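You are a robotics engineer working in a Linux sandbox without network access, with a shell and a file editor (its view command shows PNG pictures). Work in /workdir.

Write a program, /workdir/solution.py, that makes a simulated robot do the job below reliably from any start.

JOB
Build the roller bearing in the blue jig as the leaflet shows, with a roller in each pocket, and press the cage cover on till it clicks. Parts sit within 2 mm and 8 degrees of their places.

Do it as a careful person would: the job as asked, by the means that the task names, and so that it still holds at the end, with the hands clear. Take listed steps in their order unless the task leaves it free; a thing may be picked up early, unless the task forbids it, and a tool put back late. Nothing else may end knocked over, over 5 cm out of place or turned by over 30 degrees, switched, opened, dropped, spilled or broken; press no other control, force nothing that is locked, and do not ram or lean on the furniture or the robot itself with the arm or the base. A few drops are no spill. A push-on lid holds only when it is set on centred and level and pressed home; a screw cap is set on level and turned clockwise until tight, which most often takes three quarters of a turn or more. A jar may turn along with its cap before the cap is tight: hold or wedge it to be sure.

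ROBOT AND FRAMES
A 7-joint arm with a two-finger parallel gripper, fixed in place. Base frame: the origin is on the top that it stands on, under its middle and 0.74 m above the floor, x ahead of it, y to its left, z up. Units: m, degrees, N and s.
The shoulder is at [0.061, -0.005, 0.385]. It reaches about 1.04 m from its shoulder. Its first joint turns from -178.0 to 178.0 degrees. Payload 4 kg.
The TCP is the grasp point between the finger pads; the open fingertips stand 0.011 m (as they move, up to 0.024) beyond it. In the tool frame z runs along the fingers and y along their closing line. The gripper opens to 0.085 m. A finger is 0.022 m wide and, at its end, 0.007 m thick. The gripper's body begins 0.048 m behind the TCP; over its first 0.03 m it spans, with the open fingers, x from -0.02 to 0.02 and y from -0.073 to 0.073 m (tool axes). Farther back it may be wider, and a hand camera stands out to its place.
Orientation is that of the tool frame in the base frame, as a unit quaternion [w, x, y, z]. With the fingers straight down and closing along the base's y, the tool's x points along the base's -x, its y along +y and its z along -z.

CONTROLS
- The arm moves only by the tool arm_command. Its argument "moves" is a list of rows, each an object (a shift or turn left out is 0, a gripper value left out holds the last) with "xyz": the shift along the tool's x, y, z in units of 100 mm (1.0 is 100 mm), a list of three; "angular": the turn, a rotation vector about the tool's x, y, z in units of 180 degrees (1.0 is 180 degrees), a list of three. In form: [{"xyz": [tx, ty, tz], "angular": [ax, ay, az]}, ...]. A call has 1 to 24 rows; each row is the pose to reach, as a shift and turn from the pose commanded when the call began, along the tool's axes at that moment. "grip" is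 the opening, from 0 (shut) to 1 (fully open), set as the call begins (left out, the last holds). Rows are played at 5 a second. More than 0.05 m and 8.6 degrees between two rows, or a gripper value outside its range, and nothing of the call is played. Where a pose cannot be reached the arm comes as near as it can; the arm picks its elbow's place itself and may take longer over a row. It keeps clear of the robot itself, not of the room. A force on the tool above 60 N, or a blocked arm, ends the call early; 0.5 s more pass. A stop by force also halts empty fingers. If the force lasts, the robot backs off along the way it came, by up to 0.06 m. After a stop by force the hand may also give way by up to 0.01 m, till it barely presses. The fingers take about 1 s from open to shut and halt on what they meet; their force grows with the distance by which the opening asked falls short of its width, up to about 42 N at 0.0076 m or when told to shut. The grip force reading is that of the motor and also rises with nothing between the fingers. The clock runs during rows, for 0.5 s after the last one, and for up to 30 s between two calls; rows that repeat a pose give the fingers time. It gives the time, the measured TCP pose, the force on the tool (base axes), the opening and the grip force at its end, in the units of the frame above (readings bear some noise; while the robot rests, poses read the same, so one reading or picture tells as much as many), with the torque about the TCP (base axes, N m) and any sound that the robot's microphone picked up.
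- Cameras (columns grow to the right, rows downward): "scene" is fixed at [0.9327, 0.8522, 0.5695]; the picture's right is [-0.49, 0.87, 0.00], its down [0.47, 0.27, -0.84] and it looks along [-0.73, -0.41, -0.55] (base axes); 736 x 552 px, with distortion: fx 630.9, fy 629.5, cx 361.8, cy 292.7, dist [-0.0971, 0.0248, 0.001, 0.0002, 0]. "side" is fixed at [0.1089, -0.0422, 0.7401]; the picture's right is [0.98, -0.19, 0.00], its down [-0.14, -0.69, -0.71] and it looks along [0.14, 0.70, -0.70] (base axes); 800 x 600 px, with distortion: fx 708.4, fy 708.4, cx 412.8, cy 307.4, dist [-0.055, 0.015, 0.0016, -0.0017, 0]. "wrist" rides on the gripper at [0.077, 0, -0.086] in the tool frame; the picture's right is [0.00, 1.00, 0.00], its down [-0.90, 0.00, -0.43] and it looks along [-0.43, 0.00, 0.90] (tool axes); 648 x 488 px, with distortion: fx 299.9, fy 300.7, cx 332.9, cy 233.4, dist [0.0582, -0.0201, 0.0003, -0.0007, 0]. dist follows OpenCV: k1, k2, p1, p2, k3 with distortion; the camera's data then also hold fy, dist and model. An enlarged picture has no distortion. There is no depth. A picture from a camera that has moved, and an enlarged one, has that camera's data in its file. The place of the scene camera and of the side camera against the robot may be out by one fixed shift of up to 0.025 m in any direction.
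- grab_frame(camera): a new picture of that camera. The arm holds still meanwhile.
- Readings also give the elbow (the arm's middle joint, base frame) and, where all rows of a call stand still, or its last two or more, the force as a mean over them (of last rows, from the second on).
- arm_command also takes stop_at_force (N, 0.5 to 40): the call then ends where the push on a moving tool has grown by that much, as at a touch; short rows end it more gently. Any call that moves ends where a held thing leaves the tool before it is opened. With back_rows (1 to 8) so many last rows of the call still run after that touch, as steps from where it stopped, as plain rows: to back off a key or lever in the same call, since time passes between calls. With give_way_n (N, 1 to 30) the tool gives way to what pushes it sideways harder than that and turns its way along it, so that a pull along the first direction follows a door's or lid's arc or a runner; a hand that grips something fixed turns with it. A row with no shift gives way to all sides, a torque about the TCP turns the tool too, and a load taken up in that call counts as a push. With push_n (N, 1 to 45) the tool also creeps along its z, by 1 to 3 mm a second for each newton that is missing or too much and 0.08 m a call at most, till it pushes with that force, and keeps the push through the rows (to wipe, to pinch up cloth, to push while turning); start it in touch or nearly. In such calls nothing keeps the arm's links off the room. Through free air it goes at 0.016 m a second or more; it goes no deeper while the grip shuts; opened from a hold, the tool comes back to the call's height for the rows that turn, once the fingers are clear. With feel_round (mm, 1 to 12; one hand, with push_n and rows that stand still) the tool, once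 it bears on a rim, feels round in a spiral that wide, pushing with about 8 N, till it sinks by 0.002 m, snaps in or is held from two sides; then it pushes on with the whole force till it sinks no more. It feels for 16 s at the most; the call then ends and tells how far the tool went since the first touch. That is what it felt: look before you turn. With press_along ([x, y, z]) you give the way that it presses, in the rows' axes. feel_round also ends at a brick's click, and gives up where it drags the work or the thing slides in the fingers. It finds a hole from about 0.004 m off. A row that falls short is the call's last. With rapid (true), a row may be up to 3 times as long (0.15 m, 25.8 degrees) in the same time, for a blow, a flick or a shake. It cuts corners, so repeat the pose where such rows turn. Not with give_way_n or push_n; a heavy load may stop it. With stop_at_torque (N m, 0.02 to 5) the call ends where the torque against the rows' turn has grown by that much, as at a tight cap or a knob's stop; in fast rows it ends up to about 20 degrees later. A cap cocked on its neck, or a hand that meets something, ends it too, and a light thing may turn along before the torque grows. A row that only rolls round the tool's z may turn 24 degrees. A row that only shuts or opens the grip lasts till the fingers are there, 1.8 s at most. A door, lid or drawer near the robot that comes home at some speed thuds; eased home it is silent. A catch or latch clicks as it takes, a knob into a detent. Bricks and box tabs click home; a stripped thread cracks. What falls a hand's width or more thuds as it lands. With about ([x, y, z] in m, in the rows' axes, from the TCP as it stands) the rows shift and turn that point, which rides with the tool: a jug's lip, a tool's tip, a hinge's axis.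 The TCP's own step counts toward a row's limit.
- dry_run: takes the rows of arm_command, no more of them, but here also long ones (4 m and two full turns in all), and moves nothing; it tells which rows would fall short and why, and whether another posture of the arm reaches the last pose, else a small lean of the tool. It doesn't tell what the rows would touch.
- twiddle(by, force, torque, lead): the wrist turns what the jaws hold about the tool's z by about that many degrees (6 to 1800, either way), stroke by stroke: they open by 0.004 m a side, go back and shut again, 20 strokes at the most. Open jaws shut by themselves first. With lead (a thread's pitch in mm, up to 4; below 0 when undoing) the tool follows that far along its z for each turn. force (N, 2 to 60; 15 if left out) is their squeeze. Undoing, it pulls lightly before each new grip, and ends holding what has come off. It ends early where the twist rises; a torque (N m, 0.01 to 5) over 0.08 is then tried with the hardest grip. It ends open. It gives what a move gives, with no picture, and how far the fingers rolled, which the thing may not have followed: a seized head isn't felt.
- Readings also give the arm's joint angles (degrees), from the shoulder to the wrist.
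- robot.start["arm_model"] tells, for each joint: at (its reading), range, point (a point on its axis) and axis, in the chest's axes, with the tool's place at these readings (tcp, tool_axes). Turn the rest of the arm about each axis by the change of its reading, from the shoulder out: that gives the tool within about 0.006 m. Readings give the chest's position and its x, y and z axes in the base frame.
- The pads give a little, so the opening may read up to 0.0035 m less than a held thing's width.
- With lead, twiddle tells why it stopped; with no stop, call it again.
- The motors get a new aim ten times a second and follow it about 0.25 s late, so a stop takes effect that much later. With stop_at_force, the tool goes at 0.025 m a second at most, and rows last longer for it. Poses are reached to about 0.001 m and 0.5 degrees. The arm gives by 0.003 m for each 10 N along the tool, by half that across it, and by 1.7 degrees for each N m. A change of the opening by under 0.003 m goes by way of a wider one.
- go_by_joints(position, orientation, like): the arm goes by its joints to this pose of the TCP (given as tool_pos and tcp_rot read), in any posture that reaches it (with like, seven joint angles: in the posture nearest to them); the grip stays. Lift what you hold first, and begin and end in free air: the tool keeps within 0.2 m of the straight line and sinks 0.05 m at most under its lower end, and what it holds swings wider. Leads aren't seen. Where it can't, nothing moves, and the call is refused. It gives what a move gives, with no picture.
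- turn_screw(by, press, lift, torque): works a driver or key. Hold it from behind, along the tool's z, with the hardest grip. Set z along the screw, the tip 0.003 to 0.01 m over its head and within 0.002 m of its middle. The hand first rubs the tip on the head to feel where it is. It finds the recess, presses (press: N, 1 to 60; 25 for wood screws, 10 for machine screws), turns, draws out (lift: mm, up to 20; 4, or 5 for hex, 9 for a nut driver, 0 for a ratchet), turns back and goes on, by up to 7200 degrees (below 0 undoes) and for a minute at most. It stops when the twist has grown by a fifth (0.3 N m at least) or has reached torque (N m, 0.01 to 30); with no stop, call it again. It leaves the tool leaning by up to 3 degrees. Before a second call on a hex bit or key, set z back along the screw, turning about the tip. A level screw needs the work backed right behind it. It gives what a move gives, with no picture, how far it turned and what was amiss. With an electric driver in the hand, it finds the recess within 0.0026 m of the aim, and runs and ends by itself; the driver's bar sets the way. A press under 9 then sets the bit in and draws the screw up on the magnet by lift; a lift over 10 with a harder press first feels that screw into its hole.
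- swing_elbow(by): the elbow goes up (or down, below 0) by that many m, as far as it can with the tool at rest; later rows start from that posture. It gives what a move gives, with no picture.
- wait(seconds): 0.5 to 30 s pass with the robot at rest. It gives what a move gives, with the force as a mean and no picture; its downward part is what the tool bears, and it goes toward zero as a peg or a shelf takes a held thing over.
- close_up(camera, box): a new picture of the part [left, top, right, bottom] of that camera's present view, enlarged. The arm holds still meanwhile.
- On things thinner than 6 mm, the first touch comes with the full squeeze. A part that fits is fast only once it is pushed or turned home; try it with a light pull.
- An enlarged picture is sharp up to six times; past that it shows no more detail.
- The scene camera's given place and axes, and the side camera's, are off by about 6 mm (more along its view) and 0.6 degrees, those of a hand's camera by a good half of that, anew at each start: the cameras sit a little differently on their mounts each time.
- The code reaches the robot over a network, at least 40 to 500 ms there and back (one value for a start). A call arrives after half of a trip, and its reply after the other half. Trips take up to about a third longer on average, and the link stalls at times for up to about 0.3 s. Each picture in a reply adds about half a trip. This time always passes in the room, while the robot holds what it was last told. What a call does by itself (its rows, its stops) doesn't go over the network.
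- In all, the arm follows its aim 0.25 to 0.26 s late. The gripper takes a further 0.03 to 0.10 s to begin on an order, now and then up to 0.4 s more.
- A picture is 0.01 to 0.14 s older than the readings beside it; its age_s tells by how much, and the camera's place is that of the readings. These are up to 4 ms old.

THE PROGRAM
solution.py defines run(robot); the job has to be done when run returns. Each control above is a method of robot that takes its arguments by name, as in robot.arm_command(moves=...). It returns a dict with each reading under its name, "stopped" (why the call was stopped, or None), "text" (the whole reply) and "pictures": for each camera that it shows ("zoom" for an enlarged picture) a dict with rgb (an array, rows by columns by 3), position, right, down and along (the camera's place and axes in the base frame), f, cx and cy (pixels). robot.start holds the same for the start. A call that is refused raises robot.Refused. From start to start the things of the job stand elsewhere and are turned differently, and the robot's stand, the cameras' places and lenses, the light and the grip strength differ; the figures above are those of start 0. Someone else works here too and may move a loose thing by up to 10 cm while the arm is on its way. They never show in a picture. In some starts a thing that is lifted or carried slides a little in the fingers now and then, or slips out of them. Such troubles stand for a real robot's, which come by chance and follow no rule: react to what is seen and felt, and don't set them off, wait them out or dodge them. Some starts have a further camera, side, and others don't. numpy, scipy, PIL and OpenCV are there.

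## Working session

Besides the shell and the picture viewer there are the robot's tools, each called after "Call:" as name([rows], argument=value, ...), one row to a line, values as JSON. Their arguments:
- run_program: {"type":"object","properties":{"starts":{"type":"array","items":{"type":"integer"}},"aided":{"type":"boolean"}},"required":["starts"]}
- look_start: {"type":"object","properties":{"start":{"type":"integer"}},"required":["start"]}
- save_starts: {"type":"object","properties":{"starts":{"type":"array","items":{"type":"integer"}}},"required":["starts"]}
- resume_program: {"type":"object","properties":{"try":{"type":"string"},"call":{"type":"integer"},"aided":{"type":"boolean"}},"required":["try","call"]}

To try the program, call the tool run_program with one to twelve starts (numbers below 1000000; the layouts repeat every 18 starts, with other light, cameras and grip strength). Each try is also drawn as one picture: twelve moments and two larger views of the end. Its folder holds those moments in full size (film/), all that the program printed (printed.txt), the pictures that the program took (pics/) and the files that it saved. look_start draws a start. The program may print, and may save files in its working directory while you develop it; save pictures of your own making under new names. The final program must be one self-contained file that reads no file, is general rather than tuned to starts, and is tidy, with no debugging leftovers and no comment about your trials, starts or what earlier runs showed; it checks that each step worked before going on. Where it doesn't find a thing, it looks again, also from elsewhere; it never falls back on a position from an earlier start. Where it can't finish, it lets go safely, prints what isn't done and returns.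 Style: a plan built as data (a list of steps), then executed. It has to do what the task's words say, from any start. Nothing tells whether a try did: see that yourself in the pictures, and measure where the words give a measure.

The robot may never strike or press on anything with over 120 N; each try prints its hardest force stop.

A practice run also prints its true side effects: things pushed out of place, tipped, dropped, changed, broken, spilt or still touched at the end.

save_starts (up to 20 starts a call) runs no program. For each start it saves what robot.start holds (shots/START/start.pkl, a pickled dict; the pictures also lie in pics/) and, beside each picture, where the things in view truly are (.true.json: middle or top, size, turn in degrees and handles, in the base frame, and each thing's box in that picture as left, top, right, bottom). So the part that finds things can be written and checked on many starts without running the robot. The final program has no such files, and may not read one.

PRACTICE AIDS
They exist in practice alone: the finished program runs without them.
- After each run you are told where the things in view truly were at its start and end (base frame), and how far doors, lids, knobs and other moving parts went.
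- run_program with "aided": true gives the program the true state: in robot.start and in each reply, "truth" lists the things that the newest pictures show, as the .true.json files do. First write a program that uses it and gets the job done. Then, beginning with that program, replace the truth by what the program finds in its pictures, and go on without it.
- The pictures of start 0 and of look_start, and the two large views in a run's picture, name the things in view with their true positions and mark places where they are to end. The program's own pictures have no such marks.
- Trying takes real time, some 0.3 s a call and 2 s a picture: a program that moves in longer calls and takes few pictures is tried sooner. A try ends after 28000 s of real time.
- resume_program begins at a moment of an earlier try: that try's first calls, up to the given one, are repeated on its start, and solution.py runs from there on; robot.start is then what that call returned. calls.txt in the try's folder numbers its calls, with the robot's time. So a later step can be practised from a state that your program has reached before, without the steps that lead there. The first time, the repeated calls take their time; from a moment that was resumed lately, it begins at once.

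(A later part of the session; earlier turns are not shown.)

View /tmp/a.png

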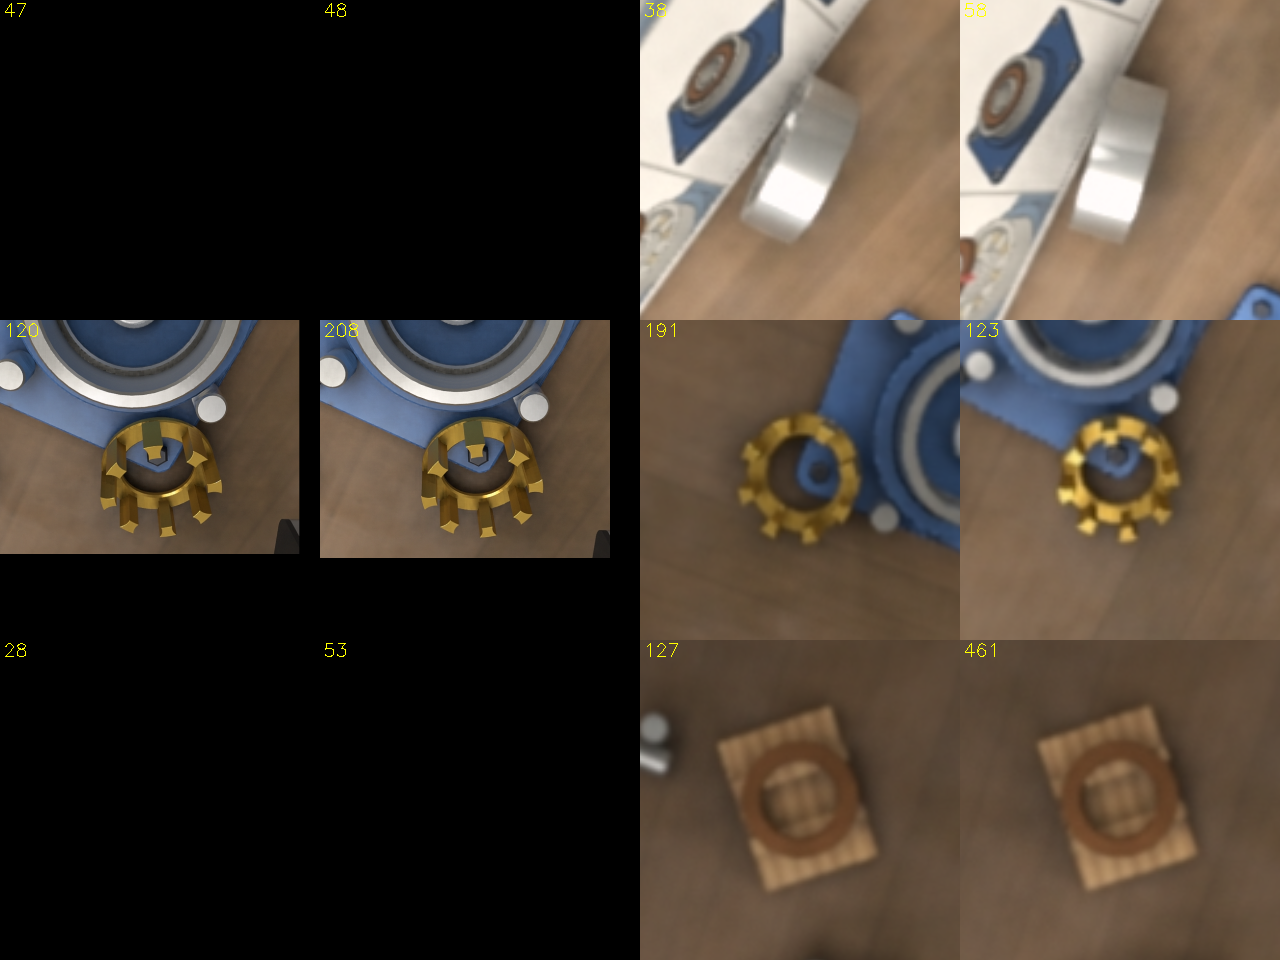

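```bash
cd /workdir; ls dev; wc -l dev/*.py; cat dev/a_core.py
```

```text
a_core.py
b_parts.py
c_jig.py
calls.py
d_bench.py
drops.sh
e1.py
e2.py
e3.py
e_task.py
ed.py
exp1.txt
exp2.txt
exp3.txt
exp4.txt
exp5.txt
exp6.txt
final_018.txt
final_026.txt
lastv.py
ld.py
lib0.py
mont.py
near.py
off.py
stat.py
t1011.py
t76.py
t_calib.py.txt
t_surv.py.txt
tcam.py
tlook.py
tmark.py
twb.py
twr.py
z_dev.py
   404 dev/a_core.py
   372 dev/b_parts.py
   101 dev/c_jig.py
     7 dev/calls.py
   289 dev/d_bench.py
    31 dev/e1.py
    36 dev/e2.py
    40 dev/e3.py
   478 dev/e_task.py
     2 dev/ed.py
    14 dev/lastv.py
    19 dev/ld.py
    47 dev/lib0.py
     8 dev/mont.py
    23 dev/near.py
    32 dev/off.py
     8 dev/stat.py
    23 dev/t1011.py
    11 dev/t76.py
    24 dev/tcam.py
    26 dev/tlook.py
    72 dev/tmark.py
    24 dev/twb.py
    15 dev/twr.py
    58 dev/z_dev.py
  2164 total
"""Builds the roller bearing in the blue jig: outer ring, cage, eight rollers, inner ring, cover.

The hand camera is calibrated on the jig. Each part is then found, measured from close by, gripped,
measured again in the fingers, lowered into its place under a force guard and checked there.
Lengths are in metres and angles in radians.
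"""
from contextlib import suppress
from dataclasses import dataclass, replace
from itertools import combinations, product
from typing import Callable

import cv2
import numpy as np
from scipy import ndimage
from scipy.optimize import least_squares
from scipy.spatial import cKDTree
from scipy.spatial.transform import Rotation

MM = 0.001
DEG = np.pi / 180
X, Y, Z = np.eye(3)


class Trouble(Exception):
    """An attempt did not work out."""


# ---------------------------------------------------------------- geometry

def norm(v):
    return np.linalg.norm(v, axis=-1)


def unit(v):
    return v / np.maximum(norm(v), 1e-12)[..., None]


def wrap(angle, period=2 * np.pi):
    return (angle + period / 2) % period - period / 2


def heading(angle):
    """The level unit vector (or vectors) at this angle."""
    return np.stack([np.cos(angle), np.sin(angle), np.zeros(np.shape(angle))], -1)


def bearing_of(v):
    return np.arctan2(v[..., 1], v[..., 0])


def at_height(point, z):
    return np.array([point[0], point[1], z])


def apart(a, b):
    """Distance as seen from above."""
    return norm((a - b)[..., :2])


def turn(vector):
    return Rotation.from_rotvec(vector).as_matrix()


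def swing(a, b):
    """The smallest rotation vector that takes the unit vector a to b."""
    axis = np.cross(a, b)
    return unit(axis) * np.arctan2(norm(axis), a @ b)


def tool_axes(yaw, tilt=0.0):
    """Fingers down and the camera towards yaw; tilt swings the fingertips that way."""
    return turn(yaw * Z) @ turn(-tilt * Y) @ np.diag([1.0, -1.0, -1.0])


def lean_and_yaw(axes):
    lean = swing(-Z, axes[:, 2])
    return lean, bearing_of(turn(-lean) @ axes[:, 0])


# ---------------------------------------------------------------- the arm

FULL_OPENING = 85 * MM
FINGER_HALF_WIDTH = 11 * MM
GAP = 9 * MM    # how much wider than a part the fingers open
HEADROOM = 0.18    # height of the TCP at which the hand may swing freely


def fingertip(opening):
    """How far the fingertips stand beyond the TCP: they ride on a parallelogram linkage."""
    return np.sqrt((57.5 * MM) ** 2 - (opening / 2 - 5.5 * MM) ** 2) - 33.1 * MM


def hand_boxes(opening):
    """The hand as boxes (lowest corner, highest corner) in the tool frame; the fingers come first."""
    pad, tip = opening / 2 / MM, fingertip(opening) / MM
    finger = [((-11, pad, tip - 16), (11, pad + 7.5, tip)),
              ((-11, pad, tip - 38), (11, pad + 15, tip - 16)),
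              ((-20, max(pad - 12, min(pad, 6)), -78), (20, min(pad + 45, 73), tip - 38))]
    boxes = []
    for (x0, y0, z0), (x1, y1, z1) in finger:
        boxes += [((x0, y0, z0), (x1, y1, z1)), ((x0, -y1, z0), (x1, -y0, z1))]
    boxes += [((-22, -45, -78), (22, 45, -48)),
              ((-42, -45, -150), (42, 45, -78)),
              ((-60, -22, -135), (-30, 22, -82)),
              ((65, -16, -122), (103, 16, -80)),
              ((40, -48, -185), (88, 48, -135)),
              ((-48, -48, -350), (48, 48, -150))]
    return np.array(boxes) * MM


def lowest_point(boxes, position, axes):
    """The height of the boxes' lowest corner at this tool pose."""
    return position[2] + (boxes * axes[2]).min(1).sum(1).min()


class Arm:
    """Moves the tool to poses in the base frame and keeps the latest readings."""

    def __init__(self, robot):
        self.robot = robot
        model = robot.start["arm_model"]
        chest = np.array(robot.start["chest position"])
        shoulder, elbow, wrist = (np.array(model["point"][i]) for i in (1, 3, 5))
        self.shoulder = chest + shoulder @ np.array(robot.start["chest axes"])
        self.hand_length = norm(wrist - model["tcp"])
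        upper, lower = self.links = norm(elbow - shoulder), norm(wrist - elbow)
        bends = np.array([model["range"][3][1] - 5, model["range"][3][0] + 16]) * DEG
        self.span = np.sqrt(upper ** 2 + lower ** 2 + 2 * upper * lower * np.cos(bends))
        self.sounds = []
        self.read(robot.start)
        self.aim, self.aim_axes = self.position, self.axes

    def read(self, reply):
        w, x, y, z = reply["tcp_rot"]
        self.position = np.array(reply["tool_pos"])
        self.axes = Rotation.from_quat([x, y, z, w]).as_matrix()
        self.opening = reply["grip_width"]
        self.reply = reply
        if "heard" in reply:
            self.sounds.append(str(reply["heard"]))
        return reply

    def azimuth(self, point):
        return bearing_of(point - self.shoulder)

    def overreach(self, point, axes):
        """How much too far from the shoulder (below zero: too near) the wrist would be."""
        distance = norm(point - self.hand_length * axes[:, 2] - self.shoulder)
        return distance - np.clip(distance, *self.span)

    def roll(self, point, axes):
        """About what the last joint reads at this pose."""
        return wrap(lean_and_yaw(axes)[1] - self.azimuth(point))

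    def posture(self, point, axes):
        """About what the joints read at this pose with the elbow straight up."""
        upper, lower = self.links
        wrist = point - self.hand_length * axes[:, 2] - self.shoulder
        bend = np.arccos(np.clip((wrist @ wrist - upper ** 2 - lower ** 2) / (2 * upper * lower), -1, 1))
        stoop = np.arccos(unit(wrist)[2]) - np.arctan2(lower * np.sin(bend), upper + lower * np.cos(bend))
        forearm = turn(bearing_of(wrist) * Z) @ turn((stoop + bend) * Y)
        twist = wrap(bearing_of(axes[:, 2] @ forearm), np.pi)
        forearm = forearm @ turn(twist * Z)
        pitch = np.arctan2(*(axes[:, 2] @ forearm)[::2])
        roll = bearing_of(axes[:, 0] @ forearm @ turn(pitch * Y))
        return np.array([bearing_of(wrist), stoop, 0, bend, -twist, pitch, wrap(np.pi - roll)])

    def reaches(self, point, axes):
        if self.overreach(point, axes) != 0 or abs(self.roll(point, axes)) > 140 * DEG:
            return False
        return np.all(np.abs(self.posture(point, axes)[5:]) < np.array([105, 150]) * DEG)

    def leaned(self, point, axes, ahead=0.0):
        """The pose with `point` so far ahead of the TCP, leaned no more than the reach demands."""
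        outward = np.cross(heading(self.azimuth(point)), Z)
        for _ in range(70):
            excess = self.overreach(point - ahead * axes[:, 2], axes)
            if excess == 0:
                break
            axes = turn(np.sign(excess) * DEG * outward) @ axes
        return point - ahead * axes[:, 2], axes

    def upright(self, point, axes):
        return self.leaned(point, tool_axes(lean_and_yaw(axes)[1]))

    def leans_aside(self, point, axes):
        return abs(axes[:, 2] @ heading(self.azimuth(point) + 90 * DEG)) > np.sin(13 * DEG)

    def is_crooked(self):
        """Whether the elbow has drifted to a side, or the upper arm or forearm is much twisted."""
        joints = np.abs(self.reply["joint angles"]) * DEG
        return np.sin(joints[1]) * np.sin(joints[2]) > 0.35 or max(joints[2], joints[4]) > 75 * DEG

    def rows(self, poses):
        back = self.aim_axes.T
        return [{"xyz": (back @ (point - self.aim) * 10).tolist(),
                 "angular": (Rotation.from_matrix(back @ axes).as_rotvec() / np.pi).tolist()}
                for point, axes in poses]

    def admits(self, point, axes):
        """Asks the robot whether any posture of the arm reaches this pose."""
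        verdict = self.robot.dry_run(moves=self.rows([(point, axes)]))["text"]
        return "every row is in reach" in verdict or "another posture of the arm reaches" in verdict

    def path(self, goals, step):
        """Poses along straight lines through the goals, never rolling through the wrist's stop."""
        point, axes = self.aim, self.aim_axes
        joint = self.reply["joint angles"][6] * DEG
        roll = joint + wrap(self.roll(point, axes) - joint)
        poses = []
        for goal, goal_axes in goals:
            (lean, yaw), (goal_lean, _) = lean_and_yaw(axes), lean_and_yaw(goal_axes)
            goal_roll = self.roll(goal, goal_axes)
            spin = goal_roll - roll + wrap(self.azimuth(goal) - self.azimuth(point))
            count = int(max(norm(goal - point) / step, abs(spin) / (8 * DEG))) + 1
            for count in range(count, 150, 2):
                leg = [self.leaned(point + t * (goal - point),
                                   turn(lean + t * (goal_lean - lean)) @ tool_axes(yaw + t * spin))
                       for t in np.arange(1, count) / count] + [(goal, goal_axes)]
                turns = Rotation.from_matrix([axes] + [a for _, a in leg])
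                if (turns[1:] * turns[:-1].inv()).magnitude().max() < 8.4 * DEG:
                    break
            else:
                raise Trouble("the pose is out of reach")
            poses += leg
            point, axes, roll = goal, goal_axes, goal_roll
        return poses

    def play(self, poses, **options):
        """Plays the poses; tells whether all were played."""
        for first in range(0, len(poses), 24):
            chunk = poses[first:first + 24]
            reply = self.read(self.robot.arm_command(moves=self.rows(chunk), **options))
            self.aim, self.aim_axes = chunk[-1]
            if reply["stopped"] or "push_n" in options:
                self.aim, self.aim_axes = self.position, self.axes
                return not reply["stopped"]
        return True

    def settle(self, gain):
        """Lets the arm come to rest. The commanded pose is not reported, so the readings correct its estimate."""
        for _ in range(6):
            before = self.position
            self.read(self.robot.wait(seconds=0.5))
            if norm(self.position - before) < MM:
                break
        slant = Rotation.from_matrix(self.axes @ self.aim_axes.T).as_rotvec()
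        gain = max(gain, 1 - MM / max(norm(self.position - self.aim), MM))
        self.aim = self.aim + gain * (self.position - self.aim)
        self.aim_axes = turn(gain * slant) @ self.aim_axes

    def move(self, *goals, step=45 * MM, opening=None, exact=True):
        """Goes through free air."""
        options = {} if opening is None else {"grip": min(opening / FULL_OPENING, 1.0)}
        way = norm(goals[-1][0] - self.aim)
        if not self.play(self.path(goals, step), **options):
            raise Trouble(self.reply["stopped"].split(";")[0])
        self.settle(np.clip(0.2 + 4 * way, 0.3, 0.85))
        if norm(self.position - goals[-1][0]) > 8 * MM:
            debug("SHORT", self.position, goals[-1][0])
            self.aim, self.aim_axes = self.position, self.axes
            if exact:
                raise Trouble("the arm fell short of its pose")

    def swivel(self, point, axes, posture):
        """Goes to a pose close by, in the posture that is nearest to the given one, if the robot finds a way."""
        x, y, z, w = Rotation.from_matrix(axes).as_quat().tolist()
        with suppress(self.robot.Refused):
            debug("swivel?", (posture / DEG).round(), self.reply["joint angles"])
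            self.read(self.robot.go_by_joints(position=point.tolist(), orientation=[w, x, y, z],
                                              like=(posture / DEG).tolist()))
            debug("swivel!", self.reply["joint angles"], self.reply["stopped"])
            self.aim, self.aim_axes = (self.position, self.axes) if self.reply["stopped"] else (point, axes)

    def travel(self, point, axes, height, **options):
        """Goes to the pose, crossing the bench with the TCP no lower than `height`."""
        # Rows that lean the hand to a side swing the elbow out, so such turns are made by the joints.
        if self.leans_aside(self.aim, self.aim_axes) or self.is_crooked():
            self.move(self.leaned(at_height(self.aim, max(self.aim[2], HEADROOM)), self.aim_axes), exact=False)
            upright = self.upright(self.aim, self.aim_axes)
            self.swivel(*upright, self.posture(*upright))
        if self.leans_aside(point, axes):
            above = at_height(point, max(point[2], HEADROOM))
            self.travel(*self.upright(above, axes), height, **options)
            self.swivel(*self.leaned(above, axes), self.posture(point, axes))
        goals = [(point, axes)]
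        if point[2] < height - 5 * MM:
            goals.insert(0, self.leaned(at_height(point, height), axes))
        if self.aim[2] < height - 5 * MM:
            goals.insert(0, self.leaned(at_height(self.aim, height), self.aim_axes))
        self.move(*goals, **options)

    def feel(self, point, step=1.5 * MM, force=4.0):
        """Goes slowly to the point and stops at a touch; tells whether the way was free."""
        count = int(norm(point - self.aim) / step) + 1
        line = np.linspace(self.aim, point, count + 1)[1:]
        return self.play([(p, self.aim_axes) for p in line], stop_at_force=force)

    def creep(self, point, **options):
        """The same, but goes on to make up for what the arm is off."""
        free = self.feel(point, **options)
        for _ in range(3):
            if free and norm(self.position - point) > 0.5 * MM:
                self.aim = self.position
                free = self.feel(point, **options)
        return free

    def push_down(self, force, **options):
        """Bears down with this force where the hand is."""
        self.play([(self.aim, self.aim_axes)] * 8, push_n=force, **options)

    def back_off(self, way):
        """Draws the hand back along its fingers."""
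        self.move(self.leaned(self.aim - way * self.aim_axes[:, 2], self.aim_axes), step=10 * MM, exact=False)

    def grip(self, opening):
        self.read(self.robot.arm_command(moves=[{"xyz": [0, 0, 0]}], grip=min(opening / FULL_OPENING, 1.0)))


# ---------------------------------------------------------------- cameras

class View:
    """A picture without distortion, the pose of its camera, and which pixels show the room."""

    def __init__(self, picture, position=None, axes=None):
        self.position = np.array(picture["position"]) if position is None else position
        self.axes = camera_axes(picture) if axes is None else axes
        self.focal = np.array([picture["f"], picture.get("fy", picture["f"])])
        self.centre = np.array([picture["cx"], picture["cy"]])
        self.rgb = np.asarray(picture["rgb"], np.float32)
        self.valid = np.ones(self.rgb.shape[:2], np.float32)
        if picture.get("dist") is not None:
            matrix = np.vstack([np.column_stack([np.diag(self.focal), self.centre]), Z])
            self.rgb, self.valid = (cv2.undistort(image, matrix, np.array(picture["dist"], float))
                                    for image in (self.rgb, self.valid))

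    def project(self, points):
        local = (points - self.position) @ self.axes
        return local[..., :2] / np.maximum(local[..., 2:], MM) * self.focal + self.centre

    def rays(self, pixels):
        flat = (pixels - self.centre) / self.focal
        return unit(flat @ self.axes[:, :2].T + self.axes[:, 2])

    def on_plane(self, pixels, z):
        rays = self.rays(pixels)
        return self.position + rays * (z - self.position[2]) / np.minimum(rays[..., 2:], -0.01)

    def pixel_size(self, point):
        return max((point - self.position) @ self.axes[:, 2], 30 * MM) / self.focal[0]

    def hide(self, corners):
        """Marks what lies behind the hull of these points as not seen."""
        pixels = np.clip(self.project(corners), -2e4, 2e4).astype(np.int32)
        cv2.fillConvexPoly(self.valid, cv2.convexHull(pixels), 0)

    def sample(self, points):
        """The colours at a two-dimensional array of points, and which of the points are seen."""
        pixels = np.clip(self.project(points), -9, 9999).astype(np.float32)
        colours = cv2.remap(self.rgb, pixels, None, cv2.INTER_LINEAR, borderMode=cv2.BORDER_REPLICATE)
        return colours, cv2.remap(self.valid, pixels, None, cv2.INTER_LINEAR) > 0.99


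def camera_axes(picture):
    return Rotation.from_matrix(np.column_stack([picture[k] for k in ("right", "down", "along")])).as_matrix()


def level_grid(centre, half, step):
    """A level square of points round the centre; columns run along x and rows along y."""
    line = np.arange(-round(half / step), round(half / step) + 1) * step
    return centre + line[None, :, None] * X + line[:, None, None] * Y


class HandCamera:
    """The wrist camera, placed by the tool's readings and its own mount."""

    def __init__(self, arm):
        self.arm = arm
        self.lens = arm.robot.start["pictures"]["wrist"]
        self.offset = (self.lens["position"] - arm.position) @ arm.axes
        self.mount = arm.axes.T @ camera_axes(self.lens)
        self.balance = np.ones(3, np.float32)   # gains that take out its colour cast

    def placed(self, picture):
        arm = self.arm
        view = View(picture, arm.position + arm.axes @ self.offset, arm.axes @ self.mount)
        view.rgb = np.minimum(view.rgb * self.balance, 255)
        for low, high in hand_boxes(arm.opening)[:7]:
            corners = np.array(list(product(*zip(low - 0.7 * MM, high + 0.7 * MM))))
            view.hide(arm.position + corners @ arm.axes.T)
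        return view

    def whole(self):
        return self.placed(self.arm.robot.grab_frame(camera="wrist")["pictures"]["wrist"])

    def close_up(self, point, radius):
        """An enlarged picture of what lies within the radius of the point."""
        view = self.placed(self.lens)
        size = np.array(view.valid.shape[::-1])
        half = size * np.clip(radius / view.pixel_size(point) / size[1], 1 / 12, 0.49)
        middle = np.clip(view.project(point), half, size - half)
        box = [int(v) for v in (*(middle - half), *(middle + half))]
        return self.placed(self.arm.robot.close_up(camera="wrist", box=box)["pictures"]["zoom"])
```

```bash
cd /workdir; cat dev/e_task.py
```

```text
# ---------------------------------------------------------------- the work

LOOKOUT = 0.32        # height of the TCP for views of the whole bench
CRUISE = 0.11         # height of the TCP on the way from one thing to the next
STANDOFF = 45 * MM    # from here the hand goes straight in along its fingers
SQUEEZE = 8 * MM
# Views of the jig for the calibration: roll and tilt in degrees, distance and sideways shift.
JIG_VIEWS = ((0, 0, 0.2, 0.1), (0, 0, 0.13, -0.1), (90, 0, 0.13, 0.08), (90, 0, 0.045, 0), (30, -15, 0.085, -0.05),
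             (-30, 22, 0.1, 0.06), (-90, 0, 0.045, 0), (-90, 0, 0.13, -0.08))


class Fitter:
    """Carries out the steps of the plan."""

    def __init__(self, robot):
        self.robot = robot
        self.arm = Arm(robot)
        self.camera = HandCamera(self.arm)
        self.lookouts = jig_lookouts(robot.start["pictures"])
        self.bench = None
        self.held = None      # the part in the fingers, in the tool frame
        self.width = 0.0      # its width between them
        self.source = None    # the tool pose at which it was taken
        self.offered = None   # the step whose part has been brought over the jig
        self.setbacks = []    # sightings, once for each time that they have been followed in vain

    # ---- looking

    def approach(self):
        """Comes towards the work. The hand may begin close to a wall or the leaflet, so it hardly turns as yet."""
        arm = self.arm
        height = max(arm.aim[2], LOOKOUT)
        goal = at_height(arm.aim + 0.6 * (self.lookouts[0] - arm.aim), height)
        roll = np.clip(arm.reply["joint angles"][6], -140, 140) * DEG
        arm.move(arm.leaned(at_height(arm.aim, height), arm.aim_axes), exact=False)
        arm.move(arm.leaned(goal, tool_axes(arm.azimuth(goal) + roll)), exact=False)

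    def overview(self, point, side=0.0):
        arm = self.arm
        azimuth = arm.azimuth(point)
        # The wrist stays well out from the shoulder; near things are seen past the side of the fingers.
        distance = np.clip(apart(point, arm.shoulder), 0.36, 0.9)
        axes = tool_axes(azimuth, 12 * DEG) if distance > 0.46 else tool_axes(azimuth + 90 * DEG)
        position, axes = arm.leaned(at_height(arm.shoulder, 0.0) + distance * heading(azimuth), axes, LOOKOUT)
        if self.bench:
            position = self.bench.confined(position)
        pose = arm.leaned(at_height(position + side * axes[:, 1], LOOKOUT), axes)
        arm.travel(*pose, LOOKOUT, opening=FULL_OPENING, exact=False)
        return self.camera.whole()

    def look(self, point, radius, ahead, sides):
        """Enlarged pictures of the point from places side by side; shifts count towards the jig."""
        arm = self.arm
        position, axes = arm.leaned(point, tool_axes(arm.azimuth(point)), ahead)
        across = axes[:, 1] * np.copysign(1, axes[:, 1] @ (self.bench.centre - point))
        views = []
        for side in sides:
            arm.travel(*arm.leaned(position + side * across, axes), CRUISE, opening=FULL_OPENING, exact=False)
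            views.append(self.camera.close_up(point, radius))
        return views

    def sight_jig(self):
        """A blue plate that shows the jig's peg and bolts. A place that was of no use is not looked from again."""
        while self.lookouts:
            lookout = self.lookouts.pop(0)
            for plate in blue_plates([self.overview(lookout)], lookout)[:4]:
                marks = find_marks(self.camera.close_up(plate.centre, 0.11), plate)
                debug("plate", lookout, plate, len(marks))
                if len(marks) >= 3:
                    self.lookouts.insert(0, lookout)
                    return plate
        raise Trouble("no blue jig is in view")

    def find_jig(self):
        arm, jig, views = self.arm, self.sight_jig(), []
        for roll, tilt, ahead, side in JIG_VIEWS:
            axes = tool_axes(arm.azimuth(jig.foot) + roll * DEG, tilt * DEG)
            arm.move(arm.leaned(at_height(jig.foot, 20 * MM) + side * axes[:, 1], axes, ahead))
            views.append(self.camera.close_up(at_height(jig.foot, 10 * MM), 95 * MM))
            tag(kind='calib', jig=(jig.foot, bearing_of(jig.axes[:, 0])))
        self.bench = Bench(calibrate(self.camera, views, jig))

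    def survey(self):
        bench = self.bench
        outward = self.arm.azimuth(bench.centre)
        # Each survey looks from other places than the one before.
        ring = 0.27 * spokes(6) @ turn((25 * DEG * len(bench.surveys) - outward) * Z)
        spots = [bench.centre, bench.centre + 0.42 * bench.along, *(bench.centre + ring)]
        views = []
        for spot, side in product(spots, (-0.03, 0.03)):
            views.append(self.overview(spot, side))
            tag(kind='survey', jig=(bench.centre, bench.yaw))
        self.arm.move(self.arm.leaned(at_height(bench.centre, LOOKOUT), tool_axes(outward)), exact=False)
        bench.survey(views)
        debug("sighted", [(p.kind.name, round(float(p.match), 2), (p.foot / MM).round().tolist()) for p in bench.sighted[:18]])

    def examine(self, sighting):
        """Measures a sighted part from close by; None if no such part is there."""
        kind, reach = sighting.kind, 15 * MM
        views = self.look(sighting.centre, kind.radius + 2 * reach, 0.1, (0.06, 0.0))
        grounds = [at_height(sighting.centre, level) for level in self.bench.levels(sighting.centre, reach)]
        part = recognise(views, kind, grounds, reach)
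        tag(kind='examine', sighting=(kind.name, grounds))
        debug("examined", part)
        return part if part.match > RECOGNISED else None

    def find(self, kind):
        """The part of this kind that is next to be taken."""
        bench = self.bench

        def promise(sighting):
            failures = sum(other.kind is kind and apart(other.centre, sighting.centre) < 15 * MM
                           for other in self.setbacks)
            return min(sighting.match, 1.2) - apart(sighting.centre, bench.middle) - 0.15 * failures

        for sighting in sorted((part for part in bench.sighted if part.kind is kind), key=promise)[:-3:-1]:
            self.setbacks.append(sighting)
            part = self.examine(sighting)
            if part:
                bench.sighted = [other for other in bench.sighted
                                 if other is not sighting and part.beside(other.centre) > 0]
                return part
            self.setbacks += [sighting] * 3
        raise Trouble(f"no {kind.name} was found")

    def find_stray(self, kind):
        """A part of this kind that has come down on the jig outside any seat, if there is one."""
        bench = self.bench
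        views = self.look(at_height(bench.centre, 40 * MM), 55 * MM + kind.radius, 90 * MM, (-0.05, 0.0, 0.05))
        for view, fitted in product(views, bench.fitted):
            if fitted.kind is kind:
                view.hide(fitted.place(kind.height * Z + (kind.radius + 0.5 * MM) * spokes(16)))
        levels = np.arange(kind.seat, bench.top + 3.5 * MM, 3 * MM)
        part = recognise(views, kind, [at_height(bench.centre, level) for level in levels], NEST.radius)
        tag(kind='stray', part=kind.name, jig=(bench.centre, bench.yaw), fitted=[p.centre for p in bench.fitted])
        debug("stray", part, (part.centre - bench.centre) / MM)
        if part.match < CERTAIN:
            return None
        for seat in (bench.seat(kind, pocket) for pocket in range(POCKETS)):
            if norm(part.centre - seat.centre) < 2 * MM and not part.inverted:
                bench.fitted.append(seat)
                return None
        return part

    # ---- taking and setting down

    def choose(self, choices, obstacles):
        """Of (cost, poses, width, result) choices, the result that is cheapest, within reach and clear."""
        arm, best, lowest = self.arm, None, np.inf
        choices = [(cost + 0.3 * abs(arm.roll(*poses[0])), poses, *rest) for cost, poses, *rest in choices
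                   if arm.overreach(*poses[0]) == 0]
        for cost, poses, width, result in sorted(choices, key=lambda choice: choice[0]):
            if cost >= lowest:
                break
            way = [(position - back * axes[:, 2], axes)
                   for position, axes in poses for back in (STANDOFF, 0.3 * STANDOFF, 0.0)]
            if not all(arm.reaches(*pose) for pose in way):
                continue
            room = min(self.bench.room(obstacles, *pose, width) for pose in way)
            cost += 2.5 * max(4 - room / MM, 0)
            if room > MM and cost < lowest and arm.admits(*poses[0]):
                best, lowest = result, cost
        debug("chosen", lowest, best)
        return best

    def take(self, part):
        """Grips the part and lifts it."""
        arm, bench, kind = self.arm, self.bench, part.kind
        choices = [(grip.cost, [grip.pose(bench.settled(part))], grip.width, grip) for grip in grips(part)]
        grip = self.choose(choices, bench.obstacles(part.centre, kind.radius))
        if grip is None:
            raise Trouble(f"the hand cannot get at the {kind.name}")
        position, axes = grip.pose(part)
        arm.travel(position - STANDOFF * axes[:, 2], axes, CRUISE, opening=grip.width + GAP)
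        part = measure([self.camera.close_up(part.centre, kind.radius + 15 * MM)], part)
        debug("last look", part)
        if part.match < 0.7 * RECOGNISED:
            raise Trouble(f"the {kind.name} is no longer where it was")
        position, _ = self.source = grip.pose(bench.settled(part))
        arm.creep(position, step=3 * MM)
        if norm(arm.position - position) > 3 * MM:
            raise Trouble(f"the fingers met something beside the {kind.name}")
        self.width = grip.width
        arm.grip(grip.width - SQUEEZE)
        self.held = part.relative_to(arm.position, arm.axes)
        debug("gripped", arm.opening / MM, arm.reply["grip_force"], (arm.position - position) / MM, self.held.centre / MM, arm.reply["force"])
        if not self.holding():
            raise Trouble(f"the fingers missed the {kind.name}")
        part = replace(part, centre=part.centre - self.held.centre[1] * arm.axes[:, 1])
        seen = measure([self.camera.close_up(part.centre, kind.radius + 12 * MM)], part)
        debug("in grip", seen)
        self.held = (seen if seen.match > RECOGNISED else part).relative_to(arm.position, arm.axes)
        tag(kind='hand', held=(kind.name, self.held.centre, self.held.axes))
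        lifted = arm.aim + 6 * MM * Z
        arm.move(arm.leaned(lifted, axes), arm.leaned(lifted - 0.7 * STANDOFF * axes[:, 2], axes), step=10 * MM)

    def holding(self):
        return self.held is not None and -4.5 * MM < self.arm.opening - self.width < 2 * MM

    def measure_held(self):
        """Measures the part anew in the fingers, where it may have slid down; tells whether it is made out."""
        arm, kind = self.arm, self.held.kind
        if not self.holding():
            raise Trouble(f"the {kind.name} has left the fingers")
        part = self.held.carried(arm.position, arm.axes)
        view = self.camera.close_up(part.centre, kind.radius + 14 * MM)
        tag(kind='hand', held=(kind.name, self.held.centre, self.held.axes))
        fits = []
        for drop, pivot in product(range(0, 10, 1), [0] if kind is ROLLER else [0, -6, 6]):
            guess = Part(kind, part.centre - drop * MM * Z, turn(pivot * DEG * arm.axes[:, 1]) @ part.axes)
            fit = refine([view], guess, GRIPPED)
            fits.append((fit.match - 0.02 * norm(fit.centre - part.centre) / MM, fit))
        fit = max(fits, key=lambda scored: scored[0])[1]
        debug("held", arm.opening / MM, self.held.centre / MM, (fit.centre - part.centre) / MM, fit)
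        if fit.match > RECOGNISED:
            self.held = fit.relative_to(arm.position, arm.axes)
        return fit.match > RECOGNISED

    def can_stand(self):
        """Whether the held part's underside can be turned to the bench."""
        along = self.held.axis[2]
        return (-along if self.held.kind.back else abs(along)) > np.cos(58 * DEG)

    def resting_pose(self, ground, yaw):
        """The tool pose at which the held part stands on this point or, if it cannot stand, lies there."""
        held = self.held
        if self.can_stand() or abs(held.axis[2]) > np.cos(32 * DEG):
            down, height = held.axis * np.sign(held.axis[2]), held.kind.height / 2
        else:
            down, height = unit(Z - held.axis * held.axis[2]), held.kind.radius
        axes = tool_axes(yaw) @ turn(swing(down, Z))
        return ground + height * Z - axes @ held.centre, axes

    def release(self):
        """Opens the fingers a little and draws them back."""
        self.arm.grip(max(self.width, self.arm.opening) + GAP)
        self.held = None
        self.arm.back_off(STANDOFF)

    def parking_choices(self):
        """Free spots for the held part from which the next grip can be made."""
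        arm, kind = self.arm, self.held.kind
        for spot, room in zip(*self.bench.clearings()):
            if room < kind.radius + 22 * MM or not 0.3 < apart(spot, arm.shoulder) < 0.66:
                continue
            cost = 2 * apart(spot, arm.aim) + 60 * max(kind.radius + 45 * MM - room, 0)
            for yaw in arm.azimuth(spot) + np.arange(-90, 91, 45) * DEG:
                pose = self.resting_pose(spot, yaw)
                part = self.held.carried(*pose)
                if not part.lying:
                    yield cost, [pose], self.width, (spot, yaw)
                for grip in righting_grips(part) if part.lying else ():
                    yield cost + 10 * grip.cost, [pose, grip.pose(part)], self.width, (spot, yaw)

    def park(self):
        """Sets the held part down where it can be gripped better; returns it as a sighting."""
        arm, bench, kind = self.arm, self.bench, self.held.kind
        choice = self.choose(self.parking_choices(), bench.obstacles(bench.centre, WORK_RADIUS))
        if choice is None:
            raise Trouble(f"there is no free spot for the {kind.name}")
        spot, yaw = choice
        arm.travel(*arm.leaned(*self.resting_pose(spot + 38 * MM * Z, yaw)), CRUISE)
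        self.measure_held()
        arm.feel(self.resting_pose(spot + 3 * MM * Z, yaw)[0], step=3 * MM)
        arm.feel(self.resting_pose(spot - 4 * MM * Z, yaw)[0], step=0.6 * MM, force=2.5)
        part = self.held.carried(arm.position, arm.axes)
        debug("parked", part, spot / MM)
        if part.centre[2] - part.half_height > 8 * MM:
            bench.sighted.append(replace(standing(kind, spot), match=2.0))
            raise Trouble(f"something is in the way under the {kind.name}")
        self.release()
        return part

    def put_back(self):
        """Sets the held part down where it was taken."""
        position, axes = self.source
        self.arm.travel(position - STANDOFF * axes[:, 2], axes, CRUISE)
        self.arm.feel(position)
        self.release()

    def fetch(self, part):
        """Takes the part, setting it down and gripping it anew until it is held by its top."""
        kind = part.kind
        for _ in range(5):
            self.take(part)
            if not part.lying and self.can_stand() and self.shortfall() < kind.sink:
                return
            part = self.examine(self.park())
            if part is None:
                raise Trouble(f"the {kind.name} is not where it was set down")
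        raise Trouble(f"the {kind.name} cannot be gripped by its top")

    # ---- fitting

    def shortfall(self):
        """How far over its seat the held part still is when the fingers are down on the rim."""
        kind = self.held.kind
        position, axes = self.resting_pose(kind.seat * Z, 0.0)
        rim = NEST.height if kind is OUTER_RING else OUTER_RING.seat + OUTER_RING.height
        return rim + 0.5 * MM - lowest_point(hand_boxes(self.width)[:2], position, axes)

    def insert(self, seat, mouth):
        """Lowers the held part into the mouth, brings it over its seat and lets go."""
        arm, bench, kind, top = self.arm, self.bench, seat.kind, self.bench.top

        def pose(yaw, place, height):
            if kind is CAGE:
                axes = self.resting_pose(place, yaw)[1]
                yaw += wrap(bench.yaw - bearing_of(axes @ self.held.axes[:, 0]), POCKET_ANGLE)
            return self.resting_pose(at_height(place, height), yaw)

        # A pocket forgives more along its radius, which is the way that the camera judges worse.
        yaws = bearing_of(seat.centre - bench.centre) + np.arange(0, 360, 180 if kind is ROLLER else 30) * DEG
        heights = kind.seat + max(self.shortfall(), 0.0) + 4 * MM, top + 15 * MM
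        choices = [(0.0, [pose(yaw, mouth, height) for height in heights], self.width, yaw) for yaw in yaws]
        yaw = self.choose(choices, bench.obstacles(mouth, kind.radius))
        if yaw is None:
            raise Trouble(f"the hand cannot bring the {kind.name} to its seat")
        arm.travel(*pose(yaw, mouth, top + 15 * MM), CRUISE)
        if not self.measure_held():
            raise Trouble(f"the {kind.name} is not made out in the fingers")
        arm.move(pose(yaw, mouth, top + 4 * MM), step=6 * MM)
        depth = kind.seat + max(self.shortfall(), 0.0)
        *stages, entered = (pose(yaw, mouth, max(height, depth + 2 * MM))[0]
                            for height in (top + 2 * MM, top - 2.5 * MM, depth))
        if all(arm.creep(stage, force=5) for stage in stages):
            debug("over", (arm.position - stages[-1]) / MM)
            arm.feel(entered, force=5)
        debug("lowered", (arm.position - entered) / MM, arm.reply["force"], (depth - kind.seat) / MM)
        if arm.position[2] > entered[2] + 2.5 * MM and self.holding():
            arm.push_down(8, feel_round=2.5, press_along=(-arm.aim_axes[2]).tolist())
            debug("felt round", (arm.position - entered) / MM, arm.reply["force"])
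        if arm.position[2] > entered[2] + 2.5 * MM:
            raise Trouble(f"the {kind.name} does not go in")
        # A roller that is in its pocket takes the cage along, back into line with the jig.
        above = pose(yaw, seat.centre, depth + 1.5 * MM)[0]
        if apart(arm.position, above) > MM:
            arm.aim = arm.position
            arm.feel(above, step=MM, force=10)
        arm.feel(above - 2.5 * MM * Z, force=5)
        debug("down", (arm.position - above) / MM, arm.reply["force"])
        self.release()

    def inspect(self, seat):
        """Looks whether the part sits in its seat, and how the cage is turned."""
        bench, kind = self.bench, seat.kind
        views = self.look(at_height(bench.centre, 45 * MM), 46 * MM, 65 * MM, (-0.05, 0.05))
        if kind in (CAGE, ROLLER):
            foot = at_height(bench.centre, CAGE.seat)
            guesses = [standing(CAGE, foot, bench.yaw + by * DEG) for by in range(-21, 22, 3)]
            cage = measure(views, slide(views, guesses, 3 * MM), FREE)
            debug("inspect", cage, (cage.centre - bench.centre) / MM)
            if cage.match > RECOGNISED:
                bench.cage = cage
        part = cage if kind is CAGE else vetted(views, measure(views, slide(views, [seat], 6 * MM), FREE))
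        proud = part.centre[2] + part.half_height - kind.seat - kind.height
        debug("inspect", part, (part.centre - seat.centre) / MM, proud / MM)
        if part.match > CERTAIN and -3 * MM < proud < (3.5 if kind is COVER else 2) * MM:
            bench.fitted.append(seat)
        return bench.is_filled(seat)

    def press(self, seat, force, **options):
        """Presses on a part's top with the fingertips; tells whether that is at its proper height."""
        arm, kind = self.arm, seat.kind
        opening = 2 * kind.face[0] + 1.5 * MM
        home = seat.foot + (kind.height + fingertip(opening)) * Z
        arm.travel(home + 25 * MM * Z, tool_axes(arm.azimuth(home)), CRUISE, opening=opening)
        arm.feel(home - 2 * MM * Z, step=MM)
        debug("touch", (arm.position[2] - home[2]) / MM, arm.sounds)
        if -1.5 * MM < arm.position[2] - home[2] < 10 * MM:
            arm.push_down(force, **options)
        proud = arm.position[2] - home[2]
        debug("pressed", force, proud / MM, arm.sounds)
        # The robot may take the parting of fingers and part for a slip and end this move early.
        arm.play(arm.path([(arm.aim + STANDOFF * Z, arm.aim_axes)], 8 * MM))
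        arm.back_off(STANDOFF)
        return abs(proud) < 1.2 * MM

    def fit(self, kind, pocket=0):
        """Brings one part into its seat; one that sticks on the way is pressed, one that lies astray is taken anew."""
        bench, seat, pressed = self.bench, self.bench.seat(kind, pocket), False
        for _ in range(5):
            stray = self.find_stray(kind) if self.offered == (kind, pocket) and not self.inspect(seat) else None
            if bench.is_filled(seat):
                return
            if stray and not pressed and apart(stray.centre, seat.centre) < 0.15 * kind.radius and stray.axis[2] > 0.99:
                pressed = True
                self.press(seat, 8, feel_round=2)
            else:
                self.fetch(stray or self.find(kind))
                self.offered = kind, pocket
                self.insert(seat, bench.cage.place(pocket_offset(kind, pocket)) if kind is ROLLER else seat.foot)
        raise Trouble(f"the {kind.name} does not sit in its place")

    def press_cover(self):
        """Presses until the cover has clicked; before pressing harder, makes sure that it still lies right."""
        bench, seat = self.bench, self.bench.seat(COVER)
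        for force in (15, 30, 45):
            if not bench.is_filled(seat):
                self.fit(COVER)
            home = self.press(seat, force)
            if home and any(word in sound for sound in self.arm.sounds for word in ("click", "snap")):
                return
            bench.fitted.pop()
        raise Trouble("the cover does not click")

    def let_go(self):
        """Frees the hand after an attempt that failed."""
        if self.held and not self.holding():
            self.release()
        elif self.arm.aim[2] < CRUISE - 10 * MM:
            self.arm.back_off(STANDOFF)
        if self.held:
            try:
                self.park()
            except Trouble:
                self.put_back() if self.holding() else self.release()

    def start_afresh(self):
        self.let_go()
        if self.bench and self.bench.surveys:
            self.survey()

    def withdraw(self):
        self.let_go()
        if self.arm.aim[2] < 0.24:
            self.arm.move(self.arm.leaned(at_height(self.arm.aim, 0.25), self.arm.aim_axes), exact=False)


# ---------------------------------------------------------------- the plan

@dataclass(frozen=True)
class Step:
    name: str
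    action: Callable
    arguments: tuple = ()
    attempts: int = 6


PLAN = [
    Step("bring the hand over the work", Fitter.approach, attempts=2),
    Step("find the jig", Fitter.find_jig, attempts=3),
    Step("find the parts", Fitter.survey, attempts=3),
    Step("set the outer ring in the jig", Fitter.fit, (OUTER_RING,)),
    Step("set the cage in the outer ring", Fitter.fit, (CAGE,)),
    *(Step(f"put a roller in pocket {pocket + 1}", Fitter.fit, (ROLLER, pocket)) for pocket in range(POCKETS)),
    Step("set the inner ring between the rollers", Fitter.fit, (INNER_RING,)),
    Step("lay the cover on the cage", Fitter.fit, (COVER,)),
    Step("press the cover on till it clicks", Fitter.press_cover, attempts=3),
    Step("take the hand clear", Fitter.withdraw, attempts=3),
]


def carry_out(step, fitter):
    """Tries a step until it has worked; tells whether it has."""
    for attempt in range(step.attempts):
        try:
            debug("STEP", step.name, attempt)
            if attempt:
                fitter.start_afresh()
            step.action(fitter, *step.arguments)
            return True
        except (Trouble, fitter.robot.Refused, cv2.error, ValueError) as trouble:
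            debug("TROUBLE", trouble, "" if isinstance(trouble, Trouble) else traceback.format_exc())
            print(f"{step.name}: {trouble}")
    return False


def run(robot):
    fitter = Fitter(robot)
    for index, step in enumerate(PLAN):
        if not carry_out(step, fitter):
            carry_out(PLAN[-1], fitter)
            print("Not done: " + "; ".join(rest.name for rest in PLAN[index:-1] or [step]))
            return
    print("The bearing is built.")
```

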